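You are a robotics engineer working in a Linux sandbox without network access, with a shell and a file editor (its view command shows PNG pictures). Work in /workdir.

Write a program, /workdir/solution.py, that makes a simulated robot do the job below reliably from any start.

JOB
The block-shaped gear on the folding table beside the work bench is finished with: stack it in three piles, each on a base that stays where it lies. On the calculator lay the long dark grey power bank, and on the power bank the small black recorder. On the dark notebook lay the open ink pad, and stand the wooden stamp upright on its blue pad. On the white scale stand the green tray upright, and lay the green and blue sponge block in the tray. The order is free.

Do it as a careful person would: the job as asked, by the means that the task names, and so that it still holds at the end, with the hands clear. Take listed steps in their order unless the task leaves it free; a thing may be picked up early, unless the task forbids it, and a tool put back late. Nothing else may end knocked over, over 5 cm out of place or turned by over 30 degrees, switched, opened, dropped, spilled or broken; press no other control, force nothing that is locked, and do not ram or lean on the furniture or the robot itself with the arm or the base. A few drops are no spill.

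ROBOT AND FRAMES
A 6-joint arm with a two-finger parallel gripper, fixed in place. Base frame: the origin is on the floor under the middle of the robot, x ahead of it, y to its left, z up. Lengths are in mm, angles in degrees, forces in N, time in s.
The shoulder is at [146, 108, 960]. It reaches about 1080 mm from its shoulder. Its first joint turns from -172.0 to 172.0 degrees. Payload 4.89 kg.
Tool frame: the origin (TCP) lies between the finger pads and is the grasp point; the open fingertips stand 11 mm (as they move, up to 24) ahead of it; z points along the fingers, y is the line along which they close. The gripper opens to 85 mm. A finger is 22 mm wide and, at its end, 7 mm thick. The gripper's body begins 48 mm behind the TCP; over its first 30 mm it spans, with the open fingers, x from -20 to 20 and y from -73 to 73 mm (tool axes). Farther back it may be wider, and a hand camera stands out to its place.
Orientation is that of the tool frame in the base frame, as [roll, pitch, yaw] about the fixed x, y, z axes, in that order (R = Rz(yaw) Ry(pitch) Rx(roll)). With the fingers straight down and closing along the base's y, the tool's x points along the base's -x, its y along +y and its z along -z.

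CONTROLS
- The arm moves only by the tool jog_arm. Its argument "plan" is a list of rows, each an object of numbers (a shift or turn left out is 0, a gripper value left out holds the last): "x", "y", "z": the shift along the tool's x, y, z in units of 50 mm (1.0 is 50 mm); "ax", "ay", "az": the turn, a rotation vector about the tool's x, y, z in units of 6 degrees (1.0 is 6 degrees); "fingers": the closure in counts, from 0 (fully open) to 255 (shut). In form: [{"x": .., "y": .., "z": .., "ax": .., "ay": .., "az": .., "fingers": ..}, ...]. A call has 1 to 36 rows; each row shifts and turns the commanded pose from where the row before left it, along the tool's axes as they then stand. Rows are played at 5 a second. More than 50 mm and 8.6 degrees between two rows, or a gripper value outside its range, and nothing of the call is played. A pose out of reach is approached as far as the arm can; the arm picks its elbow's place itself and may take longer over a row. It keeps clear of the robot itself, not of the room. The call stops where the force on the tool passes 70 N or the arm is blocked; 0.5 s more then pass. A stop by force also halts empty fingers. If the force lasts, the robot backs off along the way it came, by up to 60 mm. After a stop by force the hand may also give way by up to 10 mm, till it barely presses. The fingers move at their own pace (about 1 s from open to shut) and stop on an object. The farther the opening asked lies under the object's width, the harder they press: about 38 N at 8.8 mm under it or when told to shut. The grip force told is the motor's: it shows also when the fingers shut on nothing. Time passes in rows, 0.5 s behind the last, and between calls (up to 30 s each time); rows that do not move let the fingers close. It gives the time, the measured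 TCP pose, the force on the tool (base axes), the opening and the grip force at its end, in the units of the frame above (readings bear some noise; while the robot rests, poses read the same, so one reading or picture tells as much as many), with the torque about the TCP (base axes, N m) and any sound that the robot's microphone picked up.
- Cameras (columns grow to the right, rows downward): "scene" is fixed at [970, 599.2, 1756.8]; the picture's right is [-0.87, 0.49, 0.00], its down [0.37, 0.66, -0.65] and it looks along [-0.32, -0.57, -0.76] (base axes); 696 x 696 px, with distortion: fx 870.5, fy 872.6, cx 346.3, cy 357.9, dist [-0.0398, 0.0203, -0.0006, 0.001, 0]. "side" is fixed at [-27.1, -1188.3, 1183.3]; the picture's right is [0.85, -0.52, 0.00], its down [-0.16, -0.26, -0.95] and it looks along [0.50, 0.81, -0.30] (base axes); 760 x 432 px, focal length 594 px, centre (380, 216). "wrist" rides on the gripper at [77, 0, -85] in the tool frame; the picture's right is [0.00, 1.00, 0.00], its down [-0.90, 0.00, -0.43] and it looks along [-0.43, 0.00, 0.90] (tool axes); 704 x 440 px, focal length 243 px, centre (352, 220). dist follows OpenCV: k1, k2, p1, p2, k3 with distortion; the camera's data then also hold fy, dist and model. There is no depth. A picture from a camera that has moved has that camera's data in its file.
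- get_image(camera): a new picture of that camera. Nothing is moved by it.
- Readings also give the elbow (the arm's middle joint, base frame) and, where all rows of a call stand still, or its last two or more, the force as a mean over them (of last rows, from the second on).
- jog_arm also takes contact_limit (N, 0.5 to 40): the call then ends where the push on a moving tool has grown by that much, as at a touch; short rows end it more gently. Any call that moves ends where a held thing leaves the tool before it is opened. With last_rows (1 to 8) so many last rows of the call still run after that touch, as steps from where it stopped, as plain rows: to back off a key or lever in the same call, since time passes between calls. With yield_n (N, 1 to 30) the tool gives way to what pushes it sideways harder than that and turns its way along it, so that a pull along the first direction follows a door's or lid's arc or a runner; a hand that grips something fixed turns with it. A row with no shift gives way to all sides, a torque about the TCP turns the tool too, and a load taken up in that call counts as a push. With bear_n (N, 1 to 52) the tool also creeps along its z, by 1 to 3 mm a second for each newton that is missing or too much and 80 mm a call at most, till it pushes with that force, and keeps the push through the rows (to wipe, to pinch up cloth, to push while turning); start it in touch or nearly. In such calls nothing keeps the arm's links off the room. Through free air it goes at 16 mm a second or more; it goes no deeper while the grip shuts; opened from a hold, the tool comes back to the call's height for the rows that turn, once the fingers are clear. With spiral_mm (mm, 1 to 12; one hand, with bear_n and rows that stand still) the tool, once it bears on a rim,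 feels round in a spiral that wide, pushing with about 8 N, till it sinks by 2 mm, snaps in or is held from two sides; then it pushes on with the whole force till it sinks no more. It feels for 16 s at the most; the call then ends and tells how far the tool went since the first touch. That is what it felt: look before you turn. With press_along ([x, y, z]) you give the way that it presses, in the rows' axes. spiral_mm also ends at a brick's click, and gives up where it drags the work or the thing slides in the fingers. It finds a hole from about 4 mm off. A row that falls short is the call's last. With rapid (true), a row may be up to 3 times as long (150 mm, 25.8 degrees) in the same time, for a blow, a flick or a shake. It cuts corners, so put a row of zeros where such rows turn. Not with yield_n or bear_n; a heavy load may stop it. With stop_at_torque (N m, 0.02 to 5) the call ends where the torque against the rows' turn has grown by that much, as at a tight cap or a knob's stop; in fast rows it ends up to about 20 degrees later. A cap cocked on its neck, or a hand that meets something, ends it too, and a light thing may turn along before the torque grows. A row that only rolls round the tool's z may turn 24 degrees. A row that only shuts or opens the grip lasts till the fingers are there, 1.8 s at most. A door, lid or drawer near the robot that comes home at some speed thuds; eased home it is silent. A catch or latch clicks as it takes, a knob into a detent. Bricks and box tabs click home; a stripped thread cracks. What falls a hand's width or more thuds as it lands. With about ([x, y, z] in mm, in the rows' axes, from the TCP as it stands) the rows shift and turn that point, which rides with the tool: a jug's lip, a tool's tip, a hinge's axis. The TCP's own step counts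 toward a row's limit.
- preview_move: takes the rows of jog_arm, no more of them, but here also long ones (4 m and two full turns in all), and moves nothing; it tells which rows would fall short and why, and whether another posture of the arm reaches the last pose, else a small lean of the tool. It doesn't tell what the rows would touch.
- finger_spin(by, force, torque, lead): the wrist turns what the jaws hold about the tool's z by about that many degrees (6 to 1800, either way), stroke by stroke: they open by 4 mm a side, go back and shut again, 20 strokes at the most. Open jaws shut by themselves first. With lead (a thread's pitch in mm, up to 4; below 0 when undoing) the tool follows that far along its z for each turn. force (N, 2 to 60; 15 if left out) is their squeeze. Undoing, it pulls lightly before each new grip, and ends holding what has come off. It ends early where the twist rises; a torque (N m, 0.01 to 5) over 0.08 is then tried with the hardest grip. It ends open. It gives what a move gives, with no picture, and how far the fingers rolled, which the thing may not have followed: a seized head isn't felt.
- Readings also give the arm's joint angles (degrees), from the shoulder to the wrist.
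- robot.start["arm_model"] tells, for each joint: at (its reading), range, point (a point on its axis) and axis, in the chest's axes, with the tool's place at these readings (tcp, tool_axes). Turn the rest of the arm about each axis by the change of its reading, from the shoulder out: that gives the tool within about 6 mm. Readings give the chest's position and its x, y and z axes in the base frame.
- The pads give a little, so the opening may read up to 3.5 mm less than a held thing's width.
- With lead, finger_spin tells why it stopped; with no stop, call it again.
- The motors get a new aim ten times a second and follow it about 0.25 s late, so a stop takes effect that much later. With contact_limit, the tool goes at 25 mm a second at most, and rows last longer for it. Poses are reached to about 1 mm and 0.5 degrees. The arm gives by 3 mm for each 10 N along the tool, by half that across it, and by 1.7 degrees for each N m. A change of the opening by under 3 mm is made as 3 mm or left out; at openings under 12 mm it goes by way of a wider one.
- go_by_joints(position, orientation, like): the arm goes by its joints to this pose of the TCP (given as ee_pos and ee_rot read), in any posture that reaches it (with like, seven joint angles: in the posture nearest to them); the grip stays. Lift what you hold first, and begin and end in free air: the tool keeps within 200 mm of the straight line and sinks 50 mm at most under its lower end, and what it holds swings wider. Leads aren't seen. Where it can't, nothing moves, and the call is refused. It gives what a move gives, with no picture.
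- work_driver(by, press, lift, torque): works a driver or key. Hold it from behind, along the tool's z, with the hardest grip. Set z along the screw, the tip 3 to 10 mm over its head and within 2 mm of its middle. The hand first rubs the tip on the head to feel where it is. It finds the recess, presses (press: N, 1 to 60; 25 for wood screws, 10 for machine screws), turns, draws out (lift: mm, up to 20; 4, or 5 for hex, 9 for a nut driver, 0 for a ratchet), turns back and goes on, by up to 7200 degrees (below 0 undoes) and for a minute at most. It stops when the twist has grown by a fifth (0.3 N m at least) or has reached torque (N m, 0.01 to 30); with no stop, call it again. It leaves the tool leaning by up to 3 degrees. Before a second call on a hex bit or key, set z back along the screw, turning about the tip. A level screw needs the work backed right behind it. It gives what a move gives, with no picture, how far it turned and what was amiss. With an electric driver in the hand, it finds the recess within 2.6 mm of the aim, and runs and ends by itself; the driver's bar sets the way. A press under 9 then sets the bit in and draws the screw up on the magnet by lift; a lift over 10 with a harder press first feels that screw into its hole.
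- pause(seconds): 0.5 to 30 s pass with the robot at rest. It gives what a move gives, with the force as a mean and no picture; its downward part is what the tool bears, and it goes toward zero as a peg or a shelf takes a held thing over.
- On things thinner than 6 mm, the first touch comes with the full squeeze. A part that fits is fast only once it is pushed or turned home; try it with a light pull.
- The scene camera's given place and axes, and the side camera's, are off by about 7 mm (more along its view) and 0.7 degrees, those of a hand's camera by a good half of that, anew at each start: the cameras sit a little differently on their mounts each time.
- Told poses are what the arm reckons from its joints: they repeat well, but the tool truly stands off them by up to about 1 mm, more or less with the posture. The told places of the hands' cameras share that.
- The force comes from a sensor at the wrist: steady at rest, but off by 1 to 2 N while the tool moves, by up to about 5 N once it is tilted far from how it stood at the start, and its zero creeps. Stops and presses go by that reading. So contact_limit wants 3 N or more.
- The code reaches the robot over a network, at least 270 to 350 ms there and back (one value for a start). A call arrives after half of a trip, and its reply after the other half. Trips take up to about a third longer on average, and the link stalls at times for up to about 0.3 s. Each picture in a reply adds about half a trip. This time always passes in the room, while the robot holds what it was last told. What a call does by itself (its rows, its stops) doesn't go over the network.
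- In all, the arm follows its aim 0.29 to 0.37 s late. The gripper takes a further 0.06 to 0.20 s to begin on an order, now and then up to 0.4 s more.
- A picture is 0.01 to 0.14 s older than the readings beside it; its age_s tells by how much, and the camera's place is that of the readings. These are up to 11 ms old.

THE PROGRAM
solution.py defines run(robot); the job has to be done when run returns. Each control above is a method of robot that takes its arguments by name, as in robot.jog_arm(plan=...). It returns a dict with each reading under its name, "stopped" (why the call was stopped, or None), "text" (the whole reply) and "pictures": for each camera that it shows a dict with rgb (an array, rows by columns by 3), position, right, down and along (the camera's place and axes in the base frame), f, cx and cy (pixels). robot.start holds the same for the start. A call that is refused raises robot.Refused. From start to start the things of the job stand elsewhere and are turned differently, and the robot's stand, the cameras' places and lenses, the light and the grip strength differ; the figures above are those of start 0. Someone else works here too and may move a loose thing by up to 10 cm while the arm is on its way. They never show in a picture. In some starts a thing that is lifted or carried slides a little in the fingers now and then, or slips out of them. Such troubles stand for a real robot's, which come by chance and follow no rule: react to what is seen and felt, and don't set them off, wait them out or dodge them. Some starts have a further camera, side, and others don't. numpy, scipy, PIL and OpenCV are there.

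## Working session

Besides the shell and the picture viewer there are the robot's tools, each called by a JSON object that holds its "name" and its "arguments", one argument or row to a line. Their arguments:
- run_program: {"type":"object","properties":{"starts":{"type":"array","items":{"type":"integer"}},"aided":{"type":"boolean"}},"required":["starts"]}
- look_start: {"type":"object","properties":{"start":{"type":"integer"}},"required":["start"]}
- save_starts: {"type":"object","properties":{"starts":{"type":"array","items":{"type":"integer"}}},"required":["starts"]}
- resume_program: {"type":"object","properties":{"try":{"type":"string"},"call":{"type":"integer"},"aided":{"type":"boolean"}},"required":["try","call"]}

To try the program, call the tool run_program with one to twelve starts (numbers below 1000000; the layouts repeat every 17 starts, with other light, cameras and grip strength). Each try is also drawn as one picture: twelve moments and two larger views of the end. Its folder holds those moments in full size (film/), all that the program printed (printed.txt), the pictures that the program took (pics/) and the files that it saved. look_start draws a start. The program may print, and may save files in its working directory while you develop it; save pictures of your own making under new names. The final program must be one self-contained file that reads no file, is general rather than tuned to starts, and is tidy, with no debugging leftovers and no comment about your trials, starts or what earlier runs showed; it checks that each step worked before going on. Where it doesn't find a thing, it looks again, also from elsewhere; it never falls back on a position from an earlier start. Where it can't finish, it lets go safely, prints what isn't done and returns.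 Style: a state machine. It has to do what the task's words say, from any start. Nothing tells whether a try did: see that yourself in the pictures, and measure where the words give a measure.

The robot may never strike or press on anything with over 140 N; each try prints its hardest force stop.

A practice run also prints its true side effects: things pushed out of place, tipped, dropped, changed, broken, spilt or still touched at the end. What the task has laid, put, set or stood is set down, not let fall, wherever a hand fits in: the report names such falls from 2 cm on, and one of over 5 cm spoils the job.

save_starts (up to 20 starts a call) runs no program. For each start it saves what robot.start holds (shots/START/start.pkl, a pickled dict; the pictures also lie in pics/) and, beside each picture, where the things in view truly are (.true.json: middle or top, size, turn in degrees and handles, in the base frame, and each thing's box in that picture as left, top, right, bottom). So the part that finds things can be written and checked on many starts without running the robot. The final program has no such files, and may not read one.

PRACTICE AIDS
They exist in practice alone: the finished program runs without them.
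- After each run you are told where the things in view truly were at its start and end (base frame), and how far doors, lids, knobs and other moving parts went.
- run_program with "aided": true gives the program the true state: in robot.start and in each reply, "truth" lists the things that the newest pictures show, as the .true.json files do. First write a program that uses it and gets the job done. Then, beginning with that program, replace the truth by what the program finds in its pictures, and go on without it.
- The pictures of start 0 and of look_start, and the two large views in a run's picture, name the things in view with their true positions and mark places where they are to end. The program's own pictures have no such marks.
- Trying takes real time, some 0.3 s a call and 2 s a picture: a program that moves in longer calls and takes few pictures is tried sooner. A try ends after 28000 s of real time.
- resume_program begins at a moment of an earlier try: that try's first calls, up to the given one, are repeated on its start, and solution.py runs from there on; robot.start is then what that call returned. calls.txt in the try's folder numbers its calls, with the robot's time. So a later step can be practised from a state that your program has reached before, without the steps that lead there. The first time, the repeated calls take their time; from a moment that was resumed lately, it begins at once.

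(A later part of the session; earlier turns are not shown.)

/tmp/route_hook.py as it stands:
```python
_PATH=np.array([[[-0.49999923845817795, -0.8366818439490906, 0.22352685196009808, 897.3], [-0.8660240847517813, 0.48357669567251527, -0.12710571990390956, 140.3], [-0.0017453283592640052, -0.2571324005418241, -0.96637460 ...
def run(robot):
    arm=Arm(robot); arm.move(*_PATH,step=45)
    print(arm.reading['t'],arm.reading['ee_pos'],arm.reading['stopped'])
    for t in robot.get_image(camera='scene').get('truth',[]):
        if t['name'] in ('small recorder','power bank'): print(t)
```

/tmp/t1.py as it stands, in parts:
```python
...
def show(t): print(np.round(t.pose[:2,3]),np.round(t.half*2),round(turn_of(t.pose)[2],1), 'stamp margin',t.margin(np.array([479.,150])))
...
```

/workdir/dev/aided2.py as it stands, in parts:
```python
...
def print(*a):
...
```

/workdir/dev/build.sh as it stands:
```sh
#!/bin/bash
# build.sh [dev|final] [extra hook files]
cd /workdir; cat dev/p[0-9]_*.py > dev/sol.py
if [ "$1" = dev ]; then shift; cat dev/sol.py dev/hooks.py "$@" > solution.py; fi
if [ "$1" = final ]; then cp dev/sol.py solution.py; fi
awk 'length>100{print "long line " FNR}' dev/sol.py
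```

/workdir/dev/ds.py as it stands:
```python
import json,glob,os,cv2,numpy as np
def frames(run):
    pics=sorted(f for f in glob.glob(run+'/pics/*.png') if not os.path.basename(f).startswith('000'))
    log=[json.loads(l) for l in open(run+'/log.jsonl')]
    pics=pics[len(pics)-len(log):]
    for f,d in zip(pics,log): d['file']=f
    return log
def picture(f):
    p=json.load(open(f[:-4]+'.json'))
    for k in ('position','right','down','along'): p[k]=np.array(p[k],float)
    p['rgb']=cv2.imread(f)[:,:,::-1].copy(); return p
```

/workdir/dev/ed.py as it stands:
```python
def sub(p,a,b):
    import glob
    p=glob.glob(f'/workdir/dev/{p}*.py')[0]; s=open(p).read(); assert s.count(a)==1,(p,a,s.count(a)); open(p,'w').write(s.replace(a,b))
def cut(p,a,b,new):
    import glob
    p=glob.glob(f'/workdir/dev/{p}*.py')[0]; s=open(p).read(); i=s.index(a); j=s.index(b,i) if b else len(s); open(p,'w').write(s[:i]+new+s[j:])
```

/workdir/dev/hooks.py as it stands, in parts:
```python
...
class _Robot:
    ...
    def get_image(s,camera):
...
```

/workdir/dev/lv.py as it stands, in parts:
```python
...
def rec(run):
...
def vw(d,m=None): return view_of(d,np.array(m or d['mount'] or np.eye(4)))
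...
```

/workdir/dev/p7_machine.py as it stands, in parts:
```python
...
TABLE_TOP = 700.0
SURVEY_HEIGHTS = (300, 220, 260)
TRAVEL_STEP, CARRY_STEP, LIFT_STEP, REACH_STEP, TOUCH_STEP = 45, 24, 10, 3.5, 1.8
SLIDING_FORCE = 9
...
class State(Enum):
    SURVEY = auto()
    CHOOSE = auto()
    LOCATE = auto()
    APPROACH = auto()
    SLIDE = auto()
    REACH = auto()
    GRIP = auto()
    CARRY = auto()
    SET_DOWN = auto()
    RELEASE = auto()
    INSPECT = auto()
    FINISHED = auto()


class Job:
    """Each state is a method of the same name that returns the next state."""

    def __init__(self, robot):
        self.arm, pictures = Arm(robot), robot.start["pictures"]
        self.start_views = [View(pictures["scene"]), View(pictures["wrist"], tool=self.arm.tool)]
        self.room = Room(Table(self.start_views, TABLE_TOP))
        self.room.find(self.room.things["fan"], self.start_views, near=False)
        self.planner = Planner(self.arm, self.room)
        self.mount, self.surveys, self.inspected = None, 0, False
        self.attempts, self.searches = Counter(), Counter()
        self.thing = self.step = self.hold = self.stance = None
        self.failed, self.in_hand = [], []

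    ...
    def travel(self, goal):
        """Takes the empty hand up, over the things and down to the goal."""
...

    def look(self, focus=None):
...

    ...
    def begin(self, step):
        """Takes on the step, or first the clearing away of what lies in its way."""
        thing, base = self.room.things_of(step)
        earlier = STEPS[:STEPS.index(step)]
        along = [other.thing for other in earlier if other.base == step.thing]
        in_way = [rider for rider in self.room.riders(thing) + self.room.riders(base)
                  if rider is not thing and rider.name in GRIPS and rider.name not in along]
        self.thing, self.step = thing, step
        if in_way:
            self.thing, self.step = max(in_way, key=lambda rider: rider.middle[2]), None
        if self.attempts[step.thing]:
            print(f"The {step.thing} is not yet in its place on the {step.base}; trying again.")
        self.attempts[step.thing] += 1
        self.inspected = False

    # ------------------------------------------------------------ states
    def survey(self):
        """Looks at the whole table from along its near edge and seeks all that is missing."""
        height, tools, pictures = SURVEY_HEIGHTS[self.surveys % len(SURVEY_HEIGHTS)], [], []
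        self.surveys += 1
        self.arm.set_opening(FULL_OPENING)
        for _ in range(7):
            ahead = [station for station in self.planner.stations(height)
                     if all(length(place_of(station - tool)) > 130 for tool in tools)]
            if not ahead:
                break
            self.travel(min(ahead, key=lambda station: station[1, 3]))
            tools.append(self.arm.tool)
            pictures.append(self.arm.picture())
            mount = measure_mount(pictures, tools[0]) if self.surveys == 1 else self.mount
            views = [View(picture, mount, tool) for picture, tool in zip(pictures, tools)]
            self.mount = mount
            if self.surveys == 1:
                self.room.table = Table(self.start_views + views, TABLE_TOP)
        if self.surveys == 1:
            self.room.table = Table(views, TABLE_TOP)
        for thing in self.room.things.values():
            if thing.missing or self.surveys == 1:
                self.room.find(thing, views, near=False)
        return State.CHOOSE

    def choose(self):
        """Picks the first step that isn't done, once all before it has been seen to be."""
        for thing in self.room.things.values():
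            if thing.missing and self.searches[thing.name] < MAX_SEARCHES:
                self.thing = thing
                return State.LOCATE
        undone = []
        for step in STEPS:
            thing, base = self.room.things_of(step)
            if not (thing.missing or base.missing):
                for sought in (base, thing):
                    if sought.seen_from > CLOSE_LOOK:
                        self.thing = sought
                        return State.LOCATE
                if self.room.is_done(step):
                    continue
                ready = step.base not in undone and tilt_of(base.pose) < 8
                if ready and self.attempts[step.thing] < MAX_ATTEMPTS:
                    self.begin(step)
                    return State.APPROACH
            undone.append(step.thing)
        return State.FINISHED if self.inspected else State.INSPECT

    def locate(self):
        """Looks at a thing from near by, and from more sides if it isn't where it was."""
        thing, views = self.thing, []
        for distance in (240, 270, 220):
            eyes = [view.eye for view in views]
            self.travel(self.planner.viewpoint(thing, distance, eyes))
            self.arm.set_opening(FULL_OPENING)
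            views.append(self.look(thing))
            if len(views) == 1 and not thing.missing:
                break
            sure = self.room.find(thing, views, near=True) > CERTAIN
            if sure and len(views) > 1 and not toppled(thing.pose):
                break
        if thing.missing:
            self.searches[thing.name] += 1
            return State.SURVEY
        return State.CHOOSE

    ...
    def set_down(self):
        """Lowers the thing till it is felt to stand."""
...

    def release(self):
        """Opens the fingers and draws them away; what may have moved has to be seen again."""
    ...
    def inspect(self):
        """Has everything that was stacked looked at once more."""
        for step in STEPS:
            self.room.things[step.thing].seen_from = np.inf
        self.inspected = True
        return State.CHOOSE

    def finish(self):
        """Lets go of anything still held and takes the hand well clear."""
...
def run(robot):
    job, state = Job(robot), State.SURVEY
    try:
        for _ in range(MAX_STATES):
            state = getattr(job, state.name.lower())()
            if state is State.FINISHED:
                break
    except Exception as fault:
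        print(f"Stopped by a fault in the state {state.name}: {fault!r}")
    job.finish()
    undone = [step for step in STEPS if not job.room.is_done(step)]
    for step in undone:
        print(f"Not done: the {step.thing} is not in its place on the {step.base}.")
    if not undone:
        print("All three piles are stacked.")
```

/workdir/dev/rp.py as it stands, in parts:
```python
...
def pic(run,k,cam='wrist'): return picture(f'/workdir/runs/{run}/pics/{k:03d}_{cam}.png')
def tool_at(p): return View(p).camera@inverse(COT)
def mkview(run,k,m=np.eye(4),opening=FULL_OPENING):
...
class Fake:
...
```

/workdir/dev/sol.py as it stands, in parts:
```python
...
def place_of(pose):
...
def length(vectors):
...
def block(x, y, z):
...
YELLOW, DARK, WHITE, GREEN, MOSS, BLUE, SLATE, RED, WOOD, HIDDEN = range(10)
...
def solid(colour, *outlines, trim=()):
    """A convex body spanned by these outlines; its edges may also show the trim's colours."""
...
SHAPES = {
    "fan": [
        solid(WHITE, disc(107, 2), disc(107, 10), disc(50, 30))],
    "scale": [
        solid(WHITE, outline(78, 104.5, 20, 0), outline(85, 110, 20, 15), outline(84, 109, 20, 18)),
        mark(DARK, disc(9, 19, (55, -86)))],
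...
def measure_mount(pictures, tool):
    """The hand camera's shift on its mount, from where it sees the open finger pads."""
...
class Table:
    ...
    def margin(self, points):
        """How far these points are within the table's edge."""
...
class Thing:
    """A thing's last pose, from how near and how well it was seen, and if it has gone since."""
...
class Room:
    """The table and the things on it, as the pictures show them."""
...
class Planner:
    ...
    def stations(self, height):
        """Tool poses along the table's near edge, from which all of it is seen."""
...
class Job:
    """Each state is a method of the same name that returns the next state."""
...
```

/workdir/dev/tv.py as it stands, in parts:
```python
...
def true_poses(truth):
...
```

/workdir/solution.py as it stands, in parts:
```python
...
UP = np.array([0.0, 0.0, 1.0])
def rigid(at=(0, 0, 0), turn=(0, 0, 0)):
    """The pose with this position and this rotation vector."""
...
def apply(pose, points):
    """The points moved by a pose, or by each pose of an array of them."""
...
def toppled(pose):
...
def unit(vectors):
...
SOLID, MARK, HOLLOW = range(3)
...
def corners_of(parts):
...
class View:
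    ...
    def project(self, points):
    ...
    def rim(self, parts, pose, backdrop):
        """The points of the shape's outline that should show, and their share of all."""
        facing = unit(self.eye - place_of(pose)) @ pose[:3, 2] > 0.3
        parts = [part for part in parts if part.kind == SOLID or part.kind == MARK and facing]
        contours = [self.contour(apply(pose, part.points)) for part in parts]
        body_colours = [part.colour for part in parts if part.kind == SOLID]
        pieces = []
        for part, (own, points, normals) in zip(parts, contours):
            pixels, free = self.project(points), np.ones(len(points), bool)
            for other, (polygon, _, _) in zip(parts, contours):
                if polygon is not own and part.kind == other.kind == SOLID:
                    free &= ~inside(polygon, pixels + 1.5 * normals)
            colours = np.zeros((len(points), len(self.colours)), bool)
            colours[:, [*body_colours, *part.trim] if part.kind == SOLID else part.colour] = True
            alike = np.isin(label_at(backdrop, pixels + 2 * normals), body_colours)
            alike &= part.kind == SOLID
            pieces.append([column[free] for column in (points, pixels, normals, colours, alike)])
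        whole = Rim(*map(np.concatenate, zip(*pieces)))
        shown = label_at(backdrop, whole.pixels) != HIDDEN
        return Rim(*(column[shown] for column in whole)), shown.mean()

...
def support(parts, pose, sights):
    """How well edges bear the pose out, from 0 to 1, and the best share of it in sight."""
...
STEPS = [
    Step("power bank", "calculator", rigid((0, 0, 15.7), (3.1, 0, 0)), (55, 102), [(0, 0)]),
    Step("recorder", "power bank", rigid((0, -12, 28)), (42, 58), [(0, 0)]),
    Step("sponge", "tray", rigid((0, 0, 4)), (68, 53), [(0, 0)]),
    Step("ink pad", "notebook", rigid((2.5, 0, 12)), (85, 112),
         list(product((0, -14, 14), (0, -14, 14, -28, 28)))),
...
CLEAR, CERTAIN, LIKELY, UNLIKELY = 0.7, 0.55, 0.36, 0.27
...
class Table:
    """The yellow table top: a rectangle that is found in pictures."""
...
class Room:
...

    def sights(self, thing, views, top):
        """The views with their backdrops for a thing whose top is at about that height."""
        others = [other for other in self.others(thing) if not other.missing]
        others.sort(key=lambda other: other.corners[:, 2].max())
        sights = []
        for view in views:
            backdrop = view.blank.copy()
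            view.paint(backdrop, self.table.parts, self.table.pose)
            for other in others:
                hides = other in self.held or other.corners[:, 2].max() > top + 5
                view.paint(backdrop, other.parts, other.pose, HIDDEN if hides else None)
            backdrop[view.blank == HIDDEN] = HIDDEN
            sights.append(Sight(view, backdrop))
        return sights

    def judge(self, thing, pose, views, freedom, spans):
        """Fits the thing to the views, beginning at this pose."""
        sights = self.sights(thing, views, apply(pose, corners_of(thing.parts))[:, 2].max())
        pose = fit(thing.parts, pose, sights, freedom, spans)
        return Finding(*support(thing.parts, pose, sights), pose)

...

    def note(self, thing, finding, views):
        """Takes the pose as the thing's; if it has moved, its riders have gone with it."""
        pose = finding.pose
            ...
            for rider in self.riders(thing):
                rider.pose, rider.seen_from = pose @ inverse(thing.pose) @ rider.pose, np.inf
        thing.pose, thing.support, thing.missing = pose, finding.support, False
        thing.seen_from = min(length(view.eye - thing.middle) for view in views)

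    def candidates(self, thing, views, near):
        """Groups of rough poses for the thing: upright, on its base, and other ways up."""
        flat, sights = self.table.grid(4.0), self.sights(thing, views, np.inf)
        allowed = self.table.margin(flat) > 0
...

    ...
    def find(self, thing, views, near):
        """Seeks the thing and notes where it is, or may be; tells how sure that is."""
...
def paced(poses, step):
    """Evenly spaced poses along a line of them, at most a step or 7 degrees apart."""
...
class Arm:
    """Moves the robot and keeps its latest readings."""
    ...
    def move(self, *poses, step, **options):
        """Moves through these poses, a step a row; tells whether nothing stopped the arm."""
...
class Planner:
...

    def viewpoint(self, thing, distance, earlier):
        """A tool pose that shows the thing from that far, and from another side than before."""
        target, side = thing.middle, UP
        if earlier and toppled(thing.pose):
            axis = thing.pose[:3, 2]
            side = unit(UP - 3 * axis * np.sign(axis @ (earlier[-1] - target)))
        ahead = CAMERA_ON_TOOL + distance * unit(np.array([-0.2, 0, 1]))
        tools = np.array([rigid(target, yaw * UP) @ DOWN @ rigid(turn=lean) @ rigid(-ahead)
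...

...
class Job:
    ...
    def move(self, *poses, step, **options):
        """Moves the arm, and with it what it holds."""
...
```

```bash
cd /workdir/dev; python - <<'E'
s=open('/tmp/route_hook.py').read()
s=s[:s.index('def run(')]+'''
def run(robot):
    arm=Arm(robot)
    for p in paced(np.array([arm.tool,*_PATH]),30)[1:]:
        arm.move(p,step=45,contact_limit=3); r=arm.reading
        T=[(t['centre'],t['yaw']) for t in robot.get_image(camera='scene').get('truth',[]) if t['name']=='small recorder']
        print(r['t'],r['ee_pos'],r['ft_force'],r['stopped'],T)
'''
open('/tmp/route_hook2.py','w').write(s)
E
cat final_025.py /tmp/route_hook2.py > ../solution.py
```

```text
(no output)
```

{"name": "resume_program", "arguments": {
  "try": "025_start1019",
  "call": 108,
  "aided": true
}}

```text
start 1019: the program ran to its end; ended at 284 s after 40 calls; force stops 0; side effects: none; picture: runs/029_start1019/film.png
truly, at the start (base frame, mm): power bank middle [566.0, -34.0, 714.0], turned -173.0 degrees; calculator middle [740.0, -100.0, 710.0], turned 0.0 degrees; small recorder middle [603.0, -194.0, 715.0], turned 24.0 degrees; ink pad middle [634.0, -533.0, 708.0], turned 63.0 degrees; notebook middle [950.0, 100.0, 706.0], turned -90.0 degrees; rubber stamp middle [587.0, 233.0, 734.0], turned 106.0 degrees; ink pad top [666.0, -550.0, 714.0], turned 63.0 degrees; green parts tray middle [750.0, -300.0, 717.0], turned -90.0 degrees; kitchen scale pan top [750.0, 138.0, 718.0], turned 0.0 degrees; sponge middle [629.0, -347.0, 716.0]; pass tray top [750.0, -300.0, 704.0], turned -90.0 degrees; power bank key middle [549.0, -96.0, 728.0], slid to -0.0 (shut 0.0, open 2.0)
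truly, at the end (base frame, mm): power bank middle [739.0, -105.0, 730.0], turned 180.0 degrees; calculator middle [740.0, -100.0, 710.0], turned 0.0 degrees; small recorder middle [760.0, -134.0, 757.0], turned -31.0 degrees; ink pad middle [952.0, 96.0, 721.0], turned -90.0 degrees; notebook middle [950.0, 100.0, 706.0], turned -90.0 degrees; rubber stamp middle [918.0, 94.0, 761.0], turned 90.0 degrees; ink pad top [916.0, 96.0, 727.0], turned -90.0 degrees; green parts tray middle [749.0, -300.0, 717.0], turned -90.0 degrees; kitchen scale pan top [750.0, 138.0, 718.0], turned 0.0 degrees; sponge middle [749.0, -301.0, 720.0]; pass tray top [749.0, -300.0, 704.0], turned -90.0 degrees; power bank key middle [714.0, -165.0, 741.0], slid to -0.0 (shut 0.0, open 2.0); desk fan speed dial middle [951.0, -284.0, 747.0], turned to 0.0 degrees (shut 0.0, open 120.0); folding table middle [799.0, -251.0, 350.0], turned -84.0 degrees; desk fan middle [939.0, -215.0, 899.0], turned 10.0 degrees; dish cloth middle [921.0, -541.0, 701.0], its own corners [[755.0, -394.0, 701.0], [774.0, -696.0, 702.0], [1077.0, -683.0, 701.0], [1058.0, -381.0, 703.0]], 100% lying open
truly, parts that move: power bank key slides from 0 (shut) to 2 (open) mm: -0 at the start, -0 to -0 on the way, -0 at the end; kitchen scale tare button slides from 0 (shut) to 2 (open) mm: -0 at the start, -0 to -0 on the way, -0 at the end; desk fan vanes turns from 0 (shut) to 180 (open) degrees: -0 at the start, -0 to -0 on the way, -0 at the end; desk fan speed dial turns from 0 (shut) to 120 (open) degrees: 0 at the start, 0 to 0 on the way, 0 at the end
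231.6 [884.8, 115.0, 900.2] [-0.2, 0.8, 0.5] None [([740.0, -89.0, 760.0], 0.0)]
234.3 [872.4, 88.4, 894.0] [0.3, 1.0, 0.9] None [([740.0, -89.0, 760.0], 0.0)]
237.1 [858.7, 62.1, 887.4] [-0.3, 1.0, 0.6] None [([740.0, -89.0, 760.0], 0.0)]
239.7 [842.1, 38.1, 880.3] [-0.2, 1.4, 0.2] None [([740.0, -89.0, 760.0], 0.0)]
242.5 [821.9, 18.0, 873.8] [0.4, 1.1, 0.5] None [([740.0, -89.0, 760.0], 0.0)]
245.3 [801.3, -2.0, 867.1] [0.5, 0.8, 0.2] None [([740.0, -89.0, 760.0], 0.0)]
248.0 [780.8, -23.8, 861.1] [0.0, 0.9, 1.2] None [([740.0, -89.0, 760.0], 0.0)]
250.7 [760.7, -44.2, 855.3] [0.1, 1.1, 1.0] None [([740.0, -89.0, 760.0], 0.0)]
253.4 [745.8, -68.9, 849.3] [0.5, 0.6, 1.1] None [([740.0, -89.0, 760.0], 0.0)]
256.1 [732.3, -95.9, 841.9] [0.1, 0.6, 1.4] None [([740.0, -89.0, 760.0], 0.0)]
258.9 [719.2, -121.1, 836.5] [0.6, 0.0, 0.8] None [([760.0, -134.0, 757.0], -31.0)]
261.6 [711.0, -148.9, 830.7] [0.3, 1.2, 0.9] None [([760.0, -134.0, 757.0], -31.0)]
264.4 [708.1, -177.8, 823.9] [0.2, 0.9, 1.3] None [([760.0, -134.0, 757.0], -31.0)]
267.1 [707.4, -207.5, 818.4] [0.0, 0.8, 1.2] None [([760.0, -134.0, 757.0], -31.0)]
269.8 [708.4, -236.2, 812.0] [0.2, 0.1, 0.7] None [([760.0, -134.0, 757.0], -31.0)]
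272.5 [708.1, -266.6, 811.7] [0.0, 0.9, 1.2] None [([760.0, -134.0, 757.0], -31.0)]
275.2 [713.4, -294.7, 812.3] [0.3, 0.7, 1.3] None [([760.0, -134.0, 757.0], -31.0)]
278.0 [724.7, -322.6, 813.1] [0.2, 0.2, 1.0] None [([760.0, -134.0, 757.0], -31.0)]
280.8 [738.8, -349.0, 814.1] [0.6, -0.2, 1.2] None [([760.0, -134.0, 757.0], -31.0)]
283.5 [751.4, -375.7, 814.7] [0.4, -0.6, 1.4] None [([760.0, -134.0, 757.0], -31.0)]
```

```bash
cd /workdir/dev; cp final_025.py ../solution.py; python - <<'E'
from ed import *
sub('p3', '''        parts = [part for part in parts if part.kind == SOLID or part.kind == MARK and facing]
''', '''        parts = [part for part in parts if part.kind != HOLLOW]
''')
sub('p3', '''            pixels, free = self.project(points), np.ones(len(points), bool)
''', '''            pixels, free = self.project(points), np.full(len(points), part.kind == SOLID or facing)
''')
sub('p3', '''for column in whole)), shown.mean()''', '''for column in whole)), shown.sum() / max(len(shown), 1)''')
sub('p4', '''    def sights(self, thing, views, top):
        """The views with their backdrops for a thing whose top is at about that height."""
''', '''    def sights(self, thing, views, pose=None):
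        """The views with their backdrops for the thing at about this pose, or above all else."""
        top = np.inf if pose is None else apply(pose, corners_of(thing.parts))[:, 2].max()
''')
sub('p4', '''self.sights(thing, views, apply(pose, corners_of(thing.parts))[:, 2].max())''', '''self.sights(thing, views, pose)''')
sub('p4', '''self.sights(thing, views, np.inf)''', '''self.sights(thing, views)''')
sub('p4', '''    def note(self, thing, finding, views):
''', '''    def way_round(self, thing, pose, views):
        """This pose, or the same after a half turn if that is where the thing's marks show."""
        marks = [part for part in thing.parts if part.kind == MARK]
        if not marks:
            return pose
        sights, other = self.sights(thing, views, pose), pose @ rigid(turn=180 * UP)
        gain = support(marks, other, sights)[0] - support(marks, pose, sights)[0]
        return other if gain > 0.2 else pose

    def note(self, thing, finding, views):
''')
sub('p4', '''        thing.pose, thing.support, thing.missing = pose, finding.support, False
''', '''        thing.pose = self.way_round(thing, pose, views)
        thing.support, thing.missing = finding.support, False
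''')
sub('p6', '''    def viewpoint(self, thing, distance, earlier):
        """A tool pose that shows the thing from that far, and from another side than before."""
        target, side = thing.middle, UP
        if earlier and toppled(thing.pose):
            axis = thing.pose[:3, 2]
            side = unit(UP - 3 * axis * np.sign(axis @ (earlier[-1] - target)))
''', '''    def viewpoint(self, target, distance, side=UP, earlier=()):
        """A tool pose that shows the target from that far and that side, but not as before."""
''')
sub('p7', '''            eyes = [view.eye for view in views]
            self.travel(self.planner.viewpoint(thing, distance, eyes))
''', '''            eyes, side, axis = [view.eye for view in views], UP, thing.pose[:3, 2]
            if eyes and toppled(thing.pose):
                side = unit(UP - 3 * axis * np.sign(axis @ (eyes[-1] - thing.middle)))
            self.travel(self.planner.viewpoint(thing.middle, distance, side, eyes))
''')
sub('p7', '''    INSPECT = auto()
    FINISHED = auto()
''', '''    INSPECT = auto()
    WITHDRAW = auto()
    FINISHED = auto()


FINAL_CHECKS = (State.INSPECT, State.WITHDRAW)
''')
sub('p7', '''        self.room.find(self.room.things["fan"], self.start_views, near=False)
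''', '''        fan = self.room.things["fan"]
        if self.room.find(fan, self.start_views, near=False) <= LIKELY:
            fan.pose = None
''')
sub('p7', '''self.mount, self.surveys, self.inspected = None, 0, False''', '''self.mount, self.surveys, self.checks = None, 0, iter(FINAL_CHECKS)''')
sub('p7', '''        self.attempts[step.thing] += 1
        self.inspected = False
''', '''        self.attempts[step.thing] += 1
        self.checks = iter(FINAL_CHECKS)
''')
sub('p7', '''        if self.surveys == 1:
            self.room.table = Table(views, TABLE_TOP)
''', '''        table = Table(views, TABLE_TOP)
        if self.surveys == 1 or table.half.prod() > self.room.table.half.prod():
            self.room.table = table
''')
sub('p7', '''        return State.FINISHED if self.inspected else State.INSPECT
''', '''        return next(self.checks, State.FINISHED)
''')
cut('p7', '''        self.inspected = True
''', '''

def run(robot):''', '''        return State.CHOOSE

    def withdraw(self):
        """Takes the hand well above the piles and sees from there that all still lies in place."""
        middle = np.mean([self.room.things[step.thing].middle for step in STEPS], 0)
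        self.travel(self.planner.viewpoint(middle, OVERVIEW_DISTANCE))
        self.look()
        return State.CHOOSE
''')
sub('p7', '''    job.finish()
''', '''    if job.room.held:
        job.set_down()
        job.release()
''')
sub('p7', '''SURVEY_HEIGHTS = (300, 220, 260)
''', '''SURVEY_HEIGHTS, OVERVIEW_DISTANCE = (300, 220, 260), 310
''')
E
cd ..; bash dev/build.sh; tail -50 dev/p7_machine.py; grep -n "sights(\|viewpoint(" dev/*.py | grep -v "^dev/\(sol\|final\)" | cut -c1-170
```

```text
        """Opens the fingers and draws them away; what may have moved has to be seen again."""
        lost = not (self.room.held and self.arm.holding)
        if lost:
            mishap = "slipped from" if self.room.held else "was missed by"
            print(f"The {self.thing.name} {mishap} the fingers.")
        self.arm.set_opening(self.stance.opening)
        for other in self.room.others():
            if lost and length(other.middle - self.thing.middle) < 150:
                other.seen_from = np.inf
        if self.room.held:
            resting = self.room.terrain().settle(self.thing.parts, self.thing.pose)
            sinking = resting @ inverse(self.thing.pose)
            for thing in self.room.held:
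                thing.pose, thing.seen_from = sinking @ thing.pose, np.inf
            self.room.held = []
        self.thing.missing = lost or self.step is None
        self.move(self.clear_of_thing(self.arm.tool), step=LIFT_STEP)
        return State.CHOOSE

    def inspect(self):
        """Has everything that was stacked looked at once more."""
        for step in STEPS:
            self.room.things[step.thing].seen_from = np.inf
        return State.CHOOSE

    def withdraw(self):
        """Takes the hand well above the piles and sees from there that all still lies in place."""
        middle = np.mean([self.room.things[step.thing].middle for step in STEPS], 0)
        self.travel(self.planner.viewpoint(middle, OVERVIEW_DISTANCE))
        self.look()
        return State.CHOOSE


def run(robot):
    job, state = Job(robot), State.SURVEY
    try:
        for _ in range(MAX_STATES):
            state = getattr(job, state.name.lower())()
            if state is State.FINISHED:
                break
    except Exception as fault:
        print(f"Stopped by a fault in the state {state.name}: {fault!r}")
    if job.room.held:
        job.set_down()
        job.release()
    undone = [step for step in STEPS if not job.room.is_done(step)]
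    for step in undone:
        print(f"Not done: the {step.thing} is not in its place on the {step.base}.")
    if not undone:
        print("All three piles are stacked.")
dev/lv2.py:15:        f=r.judge(th,P,[v],FLAT,(2,1)); S=r.sights(th,[v],apply(P,corners_of(th.parts))[:,2].max())[0]
dev/p4_world.py:139:    def sights(self, thing, views, pose=None):
dev/p4_world.py:157:        sights = self.sights(thing, views, pose)
dev/p4_world.py:177:        sights, other = self.sights(thing, views, pose), pose @ rigid(turn=180 * UP)
dev/p4_world.py:193:        flat, sights = self.table.grid(4.0), self.sights(thing, views)
dev/p6_plan.py:167:    def viewpoint(self, target, distance, side=UP, earlier=()):
dev/p7_machine.py:164:            self.travel(self.planner.viewpoint(thing.middle, distance, side, eyes))
dev/p7_machine.py:299:        self.travel(self.planner.viewpoint(middle, OVERVIEW_DISTANCE))
dev/t_flip.py:21:            S=room.sights(t,[v],t.corners[:,2].max()); marks=[p for p in t.parts if p.kind==MARK]
dev/t_rim.py:8:    f=r.judge(th,th.pose,[v],FLAT,NARROW); (_,b),=r.sights(th,[v],th.corners[:,2].max())
dev/t_stamp.py:5:    f=r.judge(th,th.pose,[v],FLAT,NARROW); P=f.pose; S=r.sights(th,[v],apply(P,corners_of(th.parts))[:,2].max())[0]
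```

```bash
cd /workdir/dev; cat > t_flip.py <<'E'
"""does way_round keep right beliefs, and mend turned ones?"""
from tv import *
from lv import rec,vw
import collections
N=('power bank','scale','calculator','ink pad','recorder','tray'); C=collections.defaultdict(collections.Counter)
for run in sys.argv[1:]:
    R=rec(run); m=R[-1]['mount']
    for i,d in enumerate(R):
        TP=true_poses(d['truth']); v=None
        room=Room.__new__(Room); room.things={n:Thing(n) for n in SHAPES}; room.held=[room.things[n] for n in d.get('held',[])]
        room.table=Table.__new__(Table); room.table.top=700; room.table.pose=rigid((770,-250,700),(0,0,6)); room.table.parts=[solid(YELLOW,block((-300,300),(-560,560),[0]))]
        for n,(P,ms,_) in d['after'].items(): room.things[n].pose=np.array(P); room.things[n].missing=ms
        for n in N:
            t=room.things[n]
            if t.pose is None or t.missing or n not in TP or t in room.held or toppled(t.pose): continue
            P=t.pose
            if length(place_of(P)[:2]-place_of(TP[n][0])[:2])>5: continue
            if n!='tray' and P[:3,1]@TP[n][0][:3,1]<0: C[n]['believed turned']+=1; P=P@rigid(turn=180*UP)
            v=v or vw(d,m); s=v.eye-t.middle
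            if length(s)>420 or unit(s)[2]<0.72: continue
            C[n]['views']+=1
            if room.way_round(t,P,[v]) is not P: C[n]['false flips']+=1; print(run,i+1,n)
            Q=P@rigid(turn=180*UP); C[n]['mended']+=room.way_round(t,Q,[v]) is not Q
for n in N: print(n,dict(C[n]))
E
cd ..; (python dev/t_flip.py $(ls runs | grep -E '^02[14]_') > /tmp/f1.txt 2>&1 &) ; python dev/t_flip.py $(ls runs | grep -E '^0(18|20)_') 2>&1 | tail; sleep 20; cat /tmp/f1.txt
cat > /tmp/t4.py <<'E'
import sys; sys.path.insert(0,'/workdir/dev')
from rp import *
run='025_start1012'
j=Job(Fake(run)); print('fan',j.room.things['fan'].pose, len(j.planner.stations(300)))
P=[pic(run,k) for k in (3,5)]; m=measure_mount(P,tool_at(P[0]))
for ks in ((3,5),(16,18,21,23),(34,36,39),(50,52,55)):
    t=Table([mkview(run,k,m) for k in ks],700); print(ks,np.round(t.pose[:2,3]),np.round(t.half*2),round(t.margin(np.array([479.,150]))))
E
python /tmp/t4.py
```

```text
power bank {'views': 165, 'mended': 102}
scale {'views': 186, 'mended': 139}
calculator {'views': 176, 'mended': 18}
ink pad {'views': 116, 'mended': 115}
recorder {'views': 95, 'mended': 76}
tray {'views': 140, 'mended': 0}
power bank {'views': 324, 'mended': 241}
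scale {'views': 350, 'mended': 251}
calculator {'views': 369, 'mended': 91}
ink pad {'views': 181, 'mended': 173}
recorder {'views': 244, 'mended': 202}
tray {'views': 280, 'mended': 0}
fan None 4
(3, 5) [ 755. -344.] [547. 994.] -22
(16, 18, 21, 23) [ 752. -329.] [ 544. 1078.] 35
(34, 36, 39) [ 751. -308.] [ 545. 1036.] 35
(50, 52, 55) [ 751. -307.] [ 546. 1040.] 38
```

```bash
cd /workdir
bash dev/build.sh dev; cat dev/ev2.sh
```

```text
#!/bin/bash
# compact story of the troubles in runs
for r in "$@"; do echo "== $r"; python3 - $r <<'P'
import re,sys
st='';last={}
for l in open(f'/workdir/{sys.argv[1]}/out.txt'):
    s=' '.join(l.split())
    if re.match(r'^[A-Z]',l): st=' '.join(s.split(' cpu')[0].split()[:2])
    if 'picture' in s: p=s.split()[-1]
    m=re.search(r'F \[(.*?)\]',s); F=max(abs(float(x)) for x in m[1].split(',')) if m else 0
    if 'left the' in s: print(f'[{st}] slip',re.search(r'\[.*?\]',s)[0])
    elif 'DROP' in s or 'Error' in s or 'Trace' in s: print(f'[{st}]',s)
    elif 'MISSING' in s and 'find' in s: print(f'[{st}] p{p}',s[:110])
    elif 'CHANGE' in s and not st.startswith('LOCATE'): print(f'[{st}]',s.replace('.0',''))
    elif s.startswith('find') and 'True' in s and ' 1 0.' not in s: print(f'  p{p}',s.replace('.0,',',').replace('truetilt','tt')[5:])
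    elif 'stopped' in s and not st.startswith('SET_DOWN'): print(f'[{st}] STOP',s[:100],s.split('stopped')[1][:50])
    elif F>2.5 and st.split()[0] in('LOCATE','APPROACH','SURVEY','INSPECT') or F>12: print(f'[{st}] FORCE',s[:110])
    elif s.startswith('APPROACH') and 'None' in s: print(s)
    elif s.startswith('SURVEY') and 'None None' not in s: print(s)
    elif s.startswith('taking') and s.endswith('None'): print(s)
P
done
```

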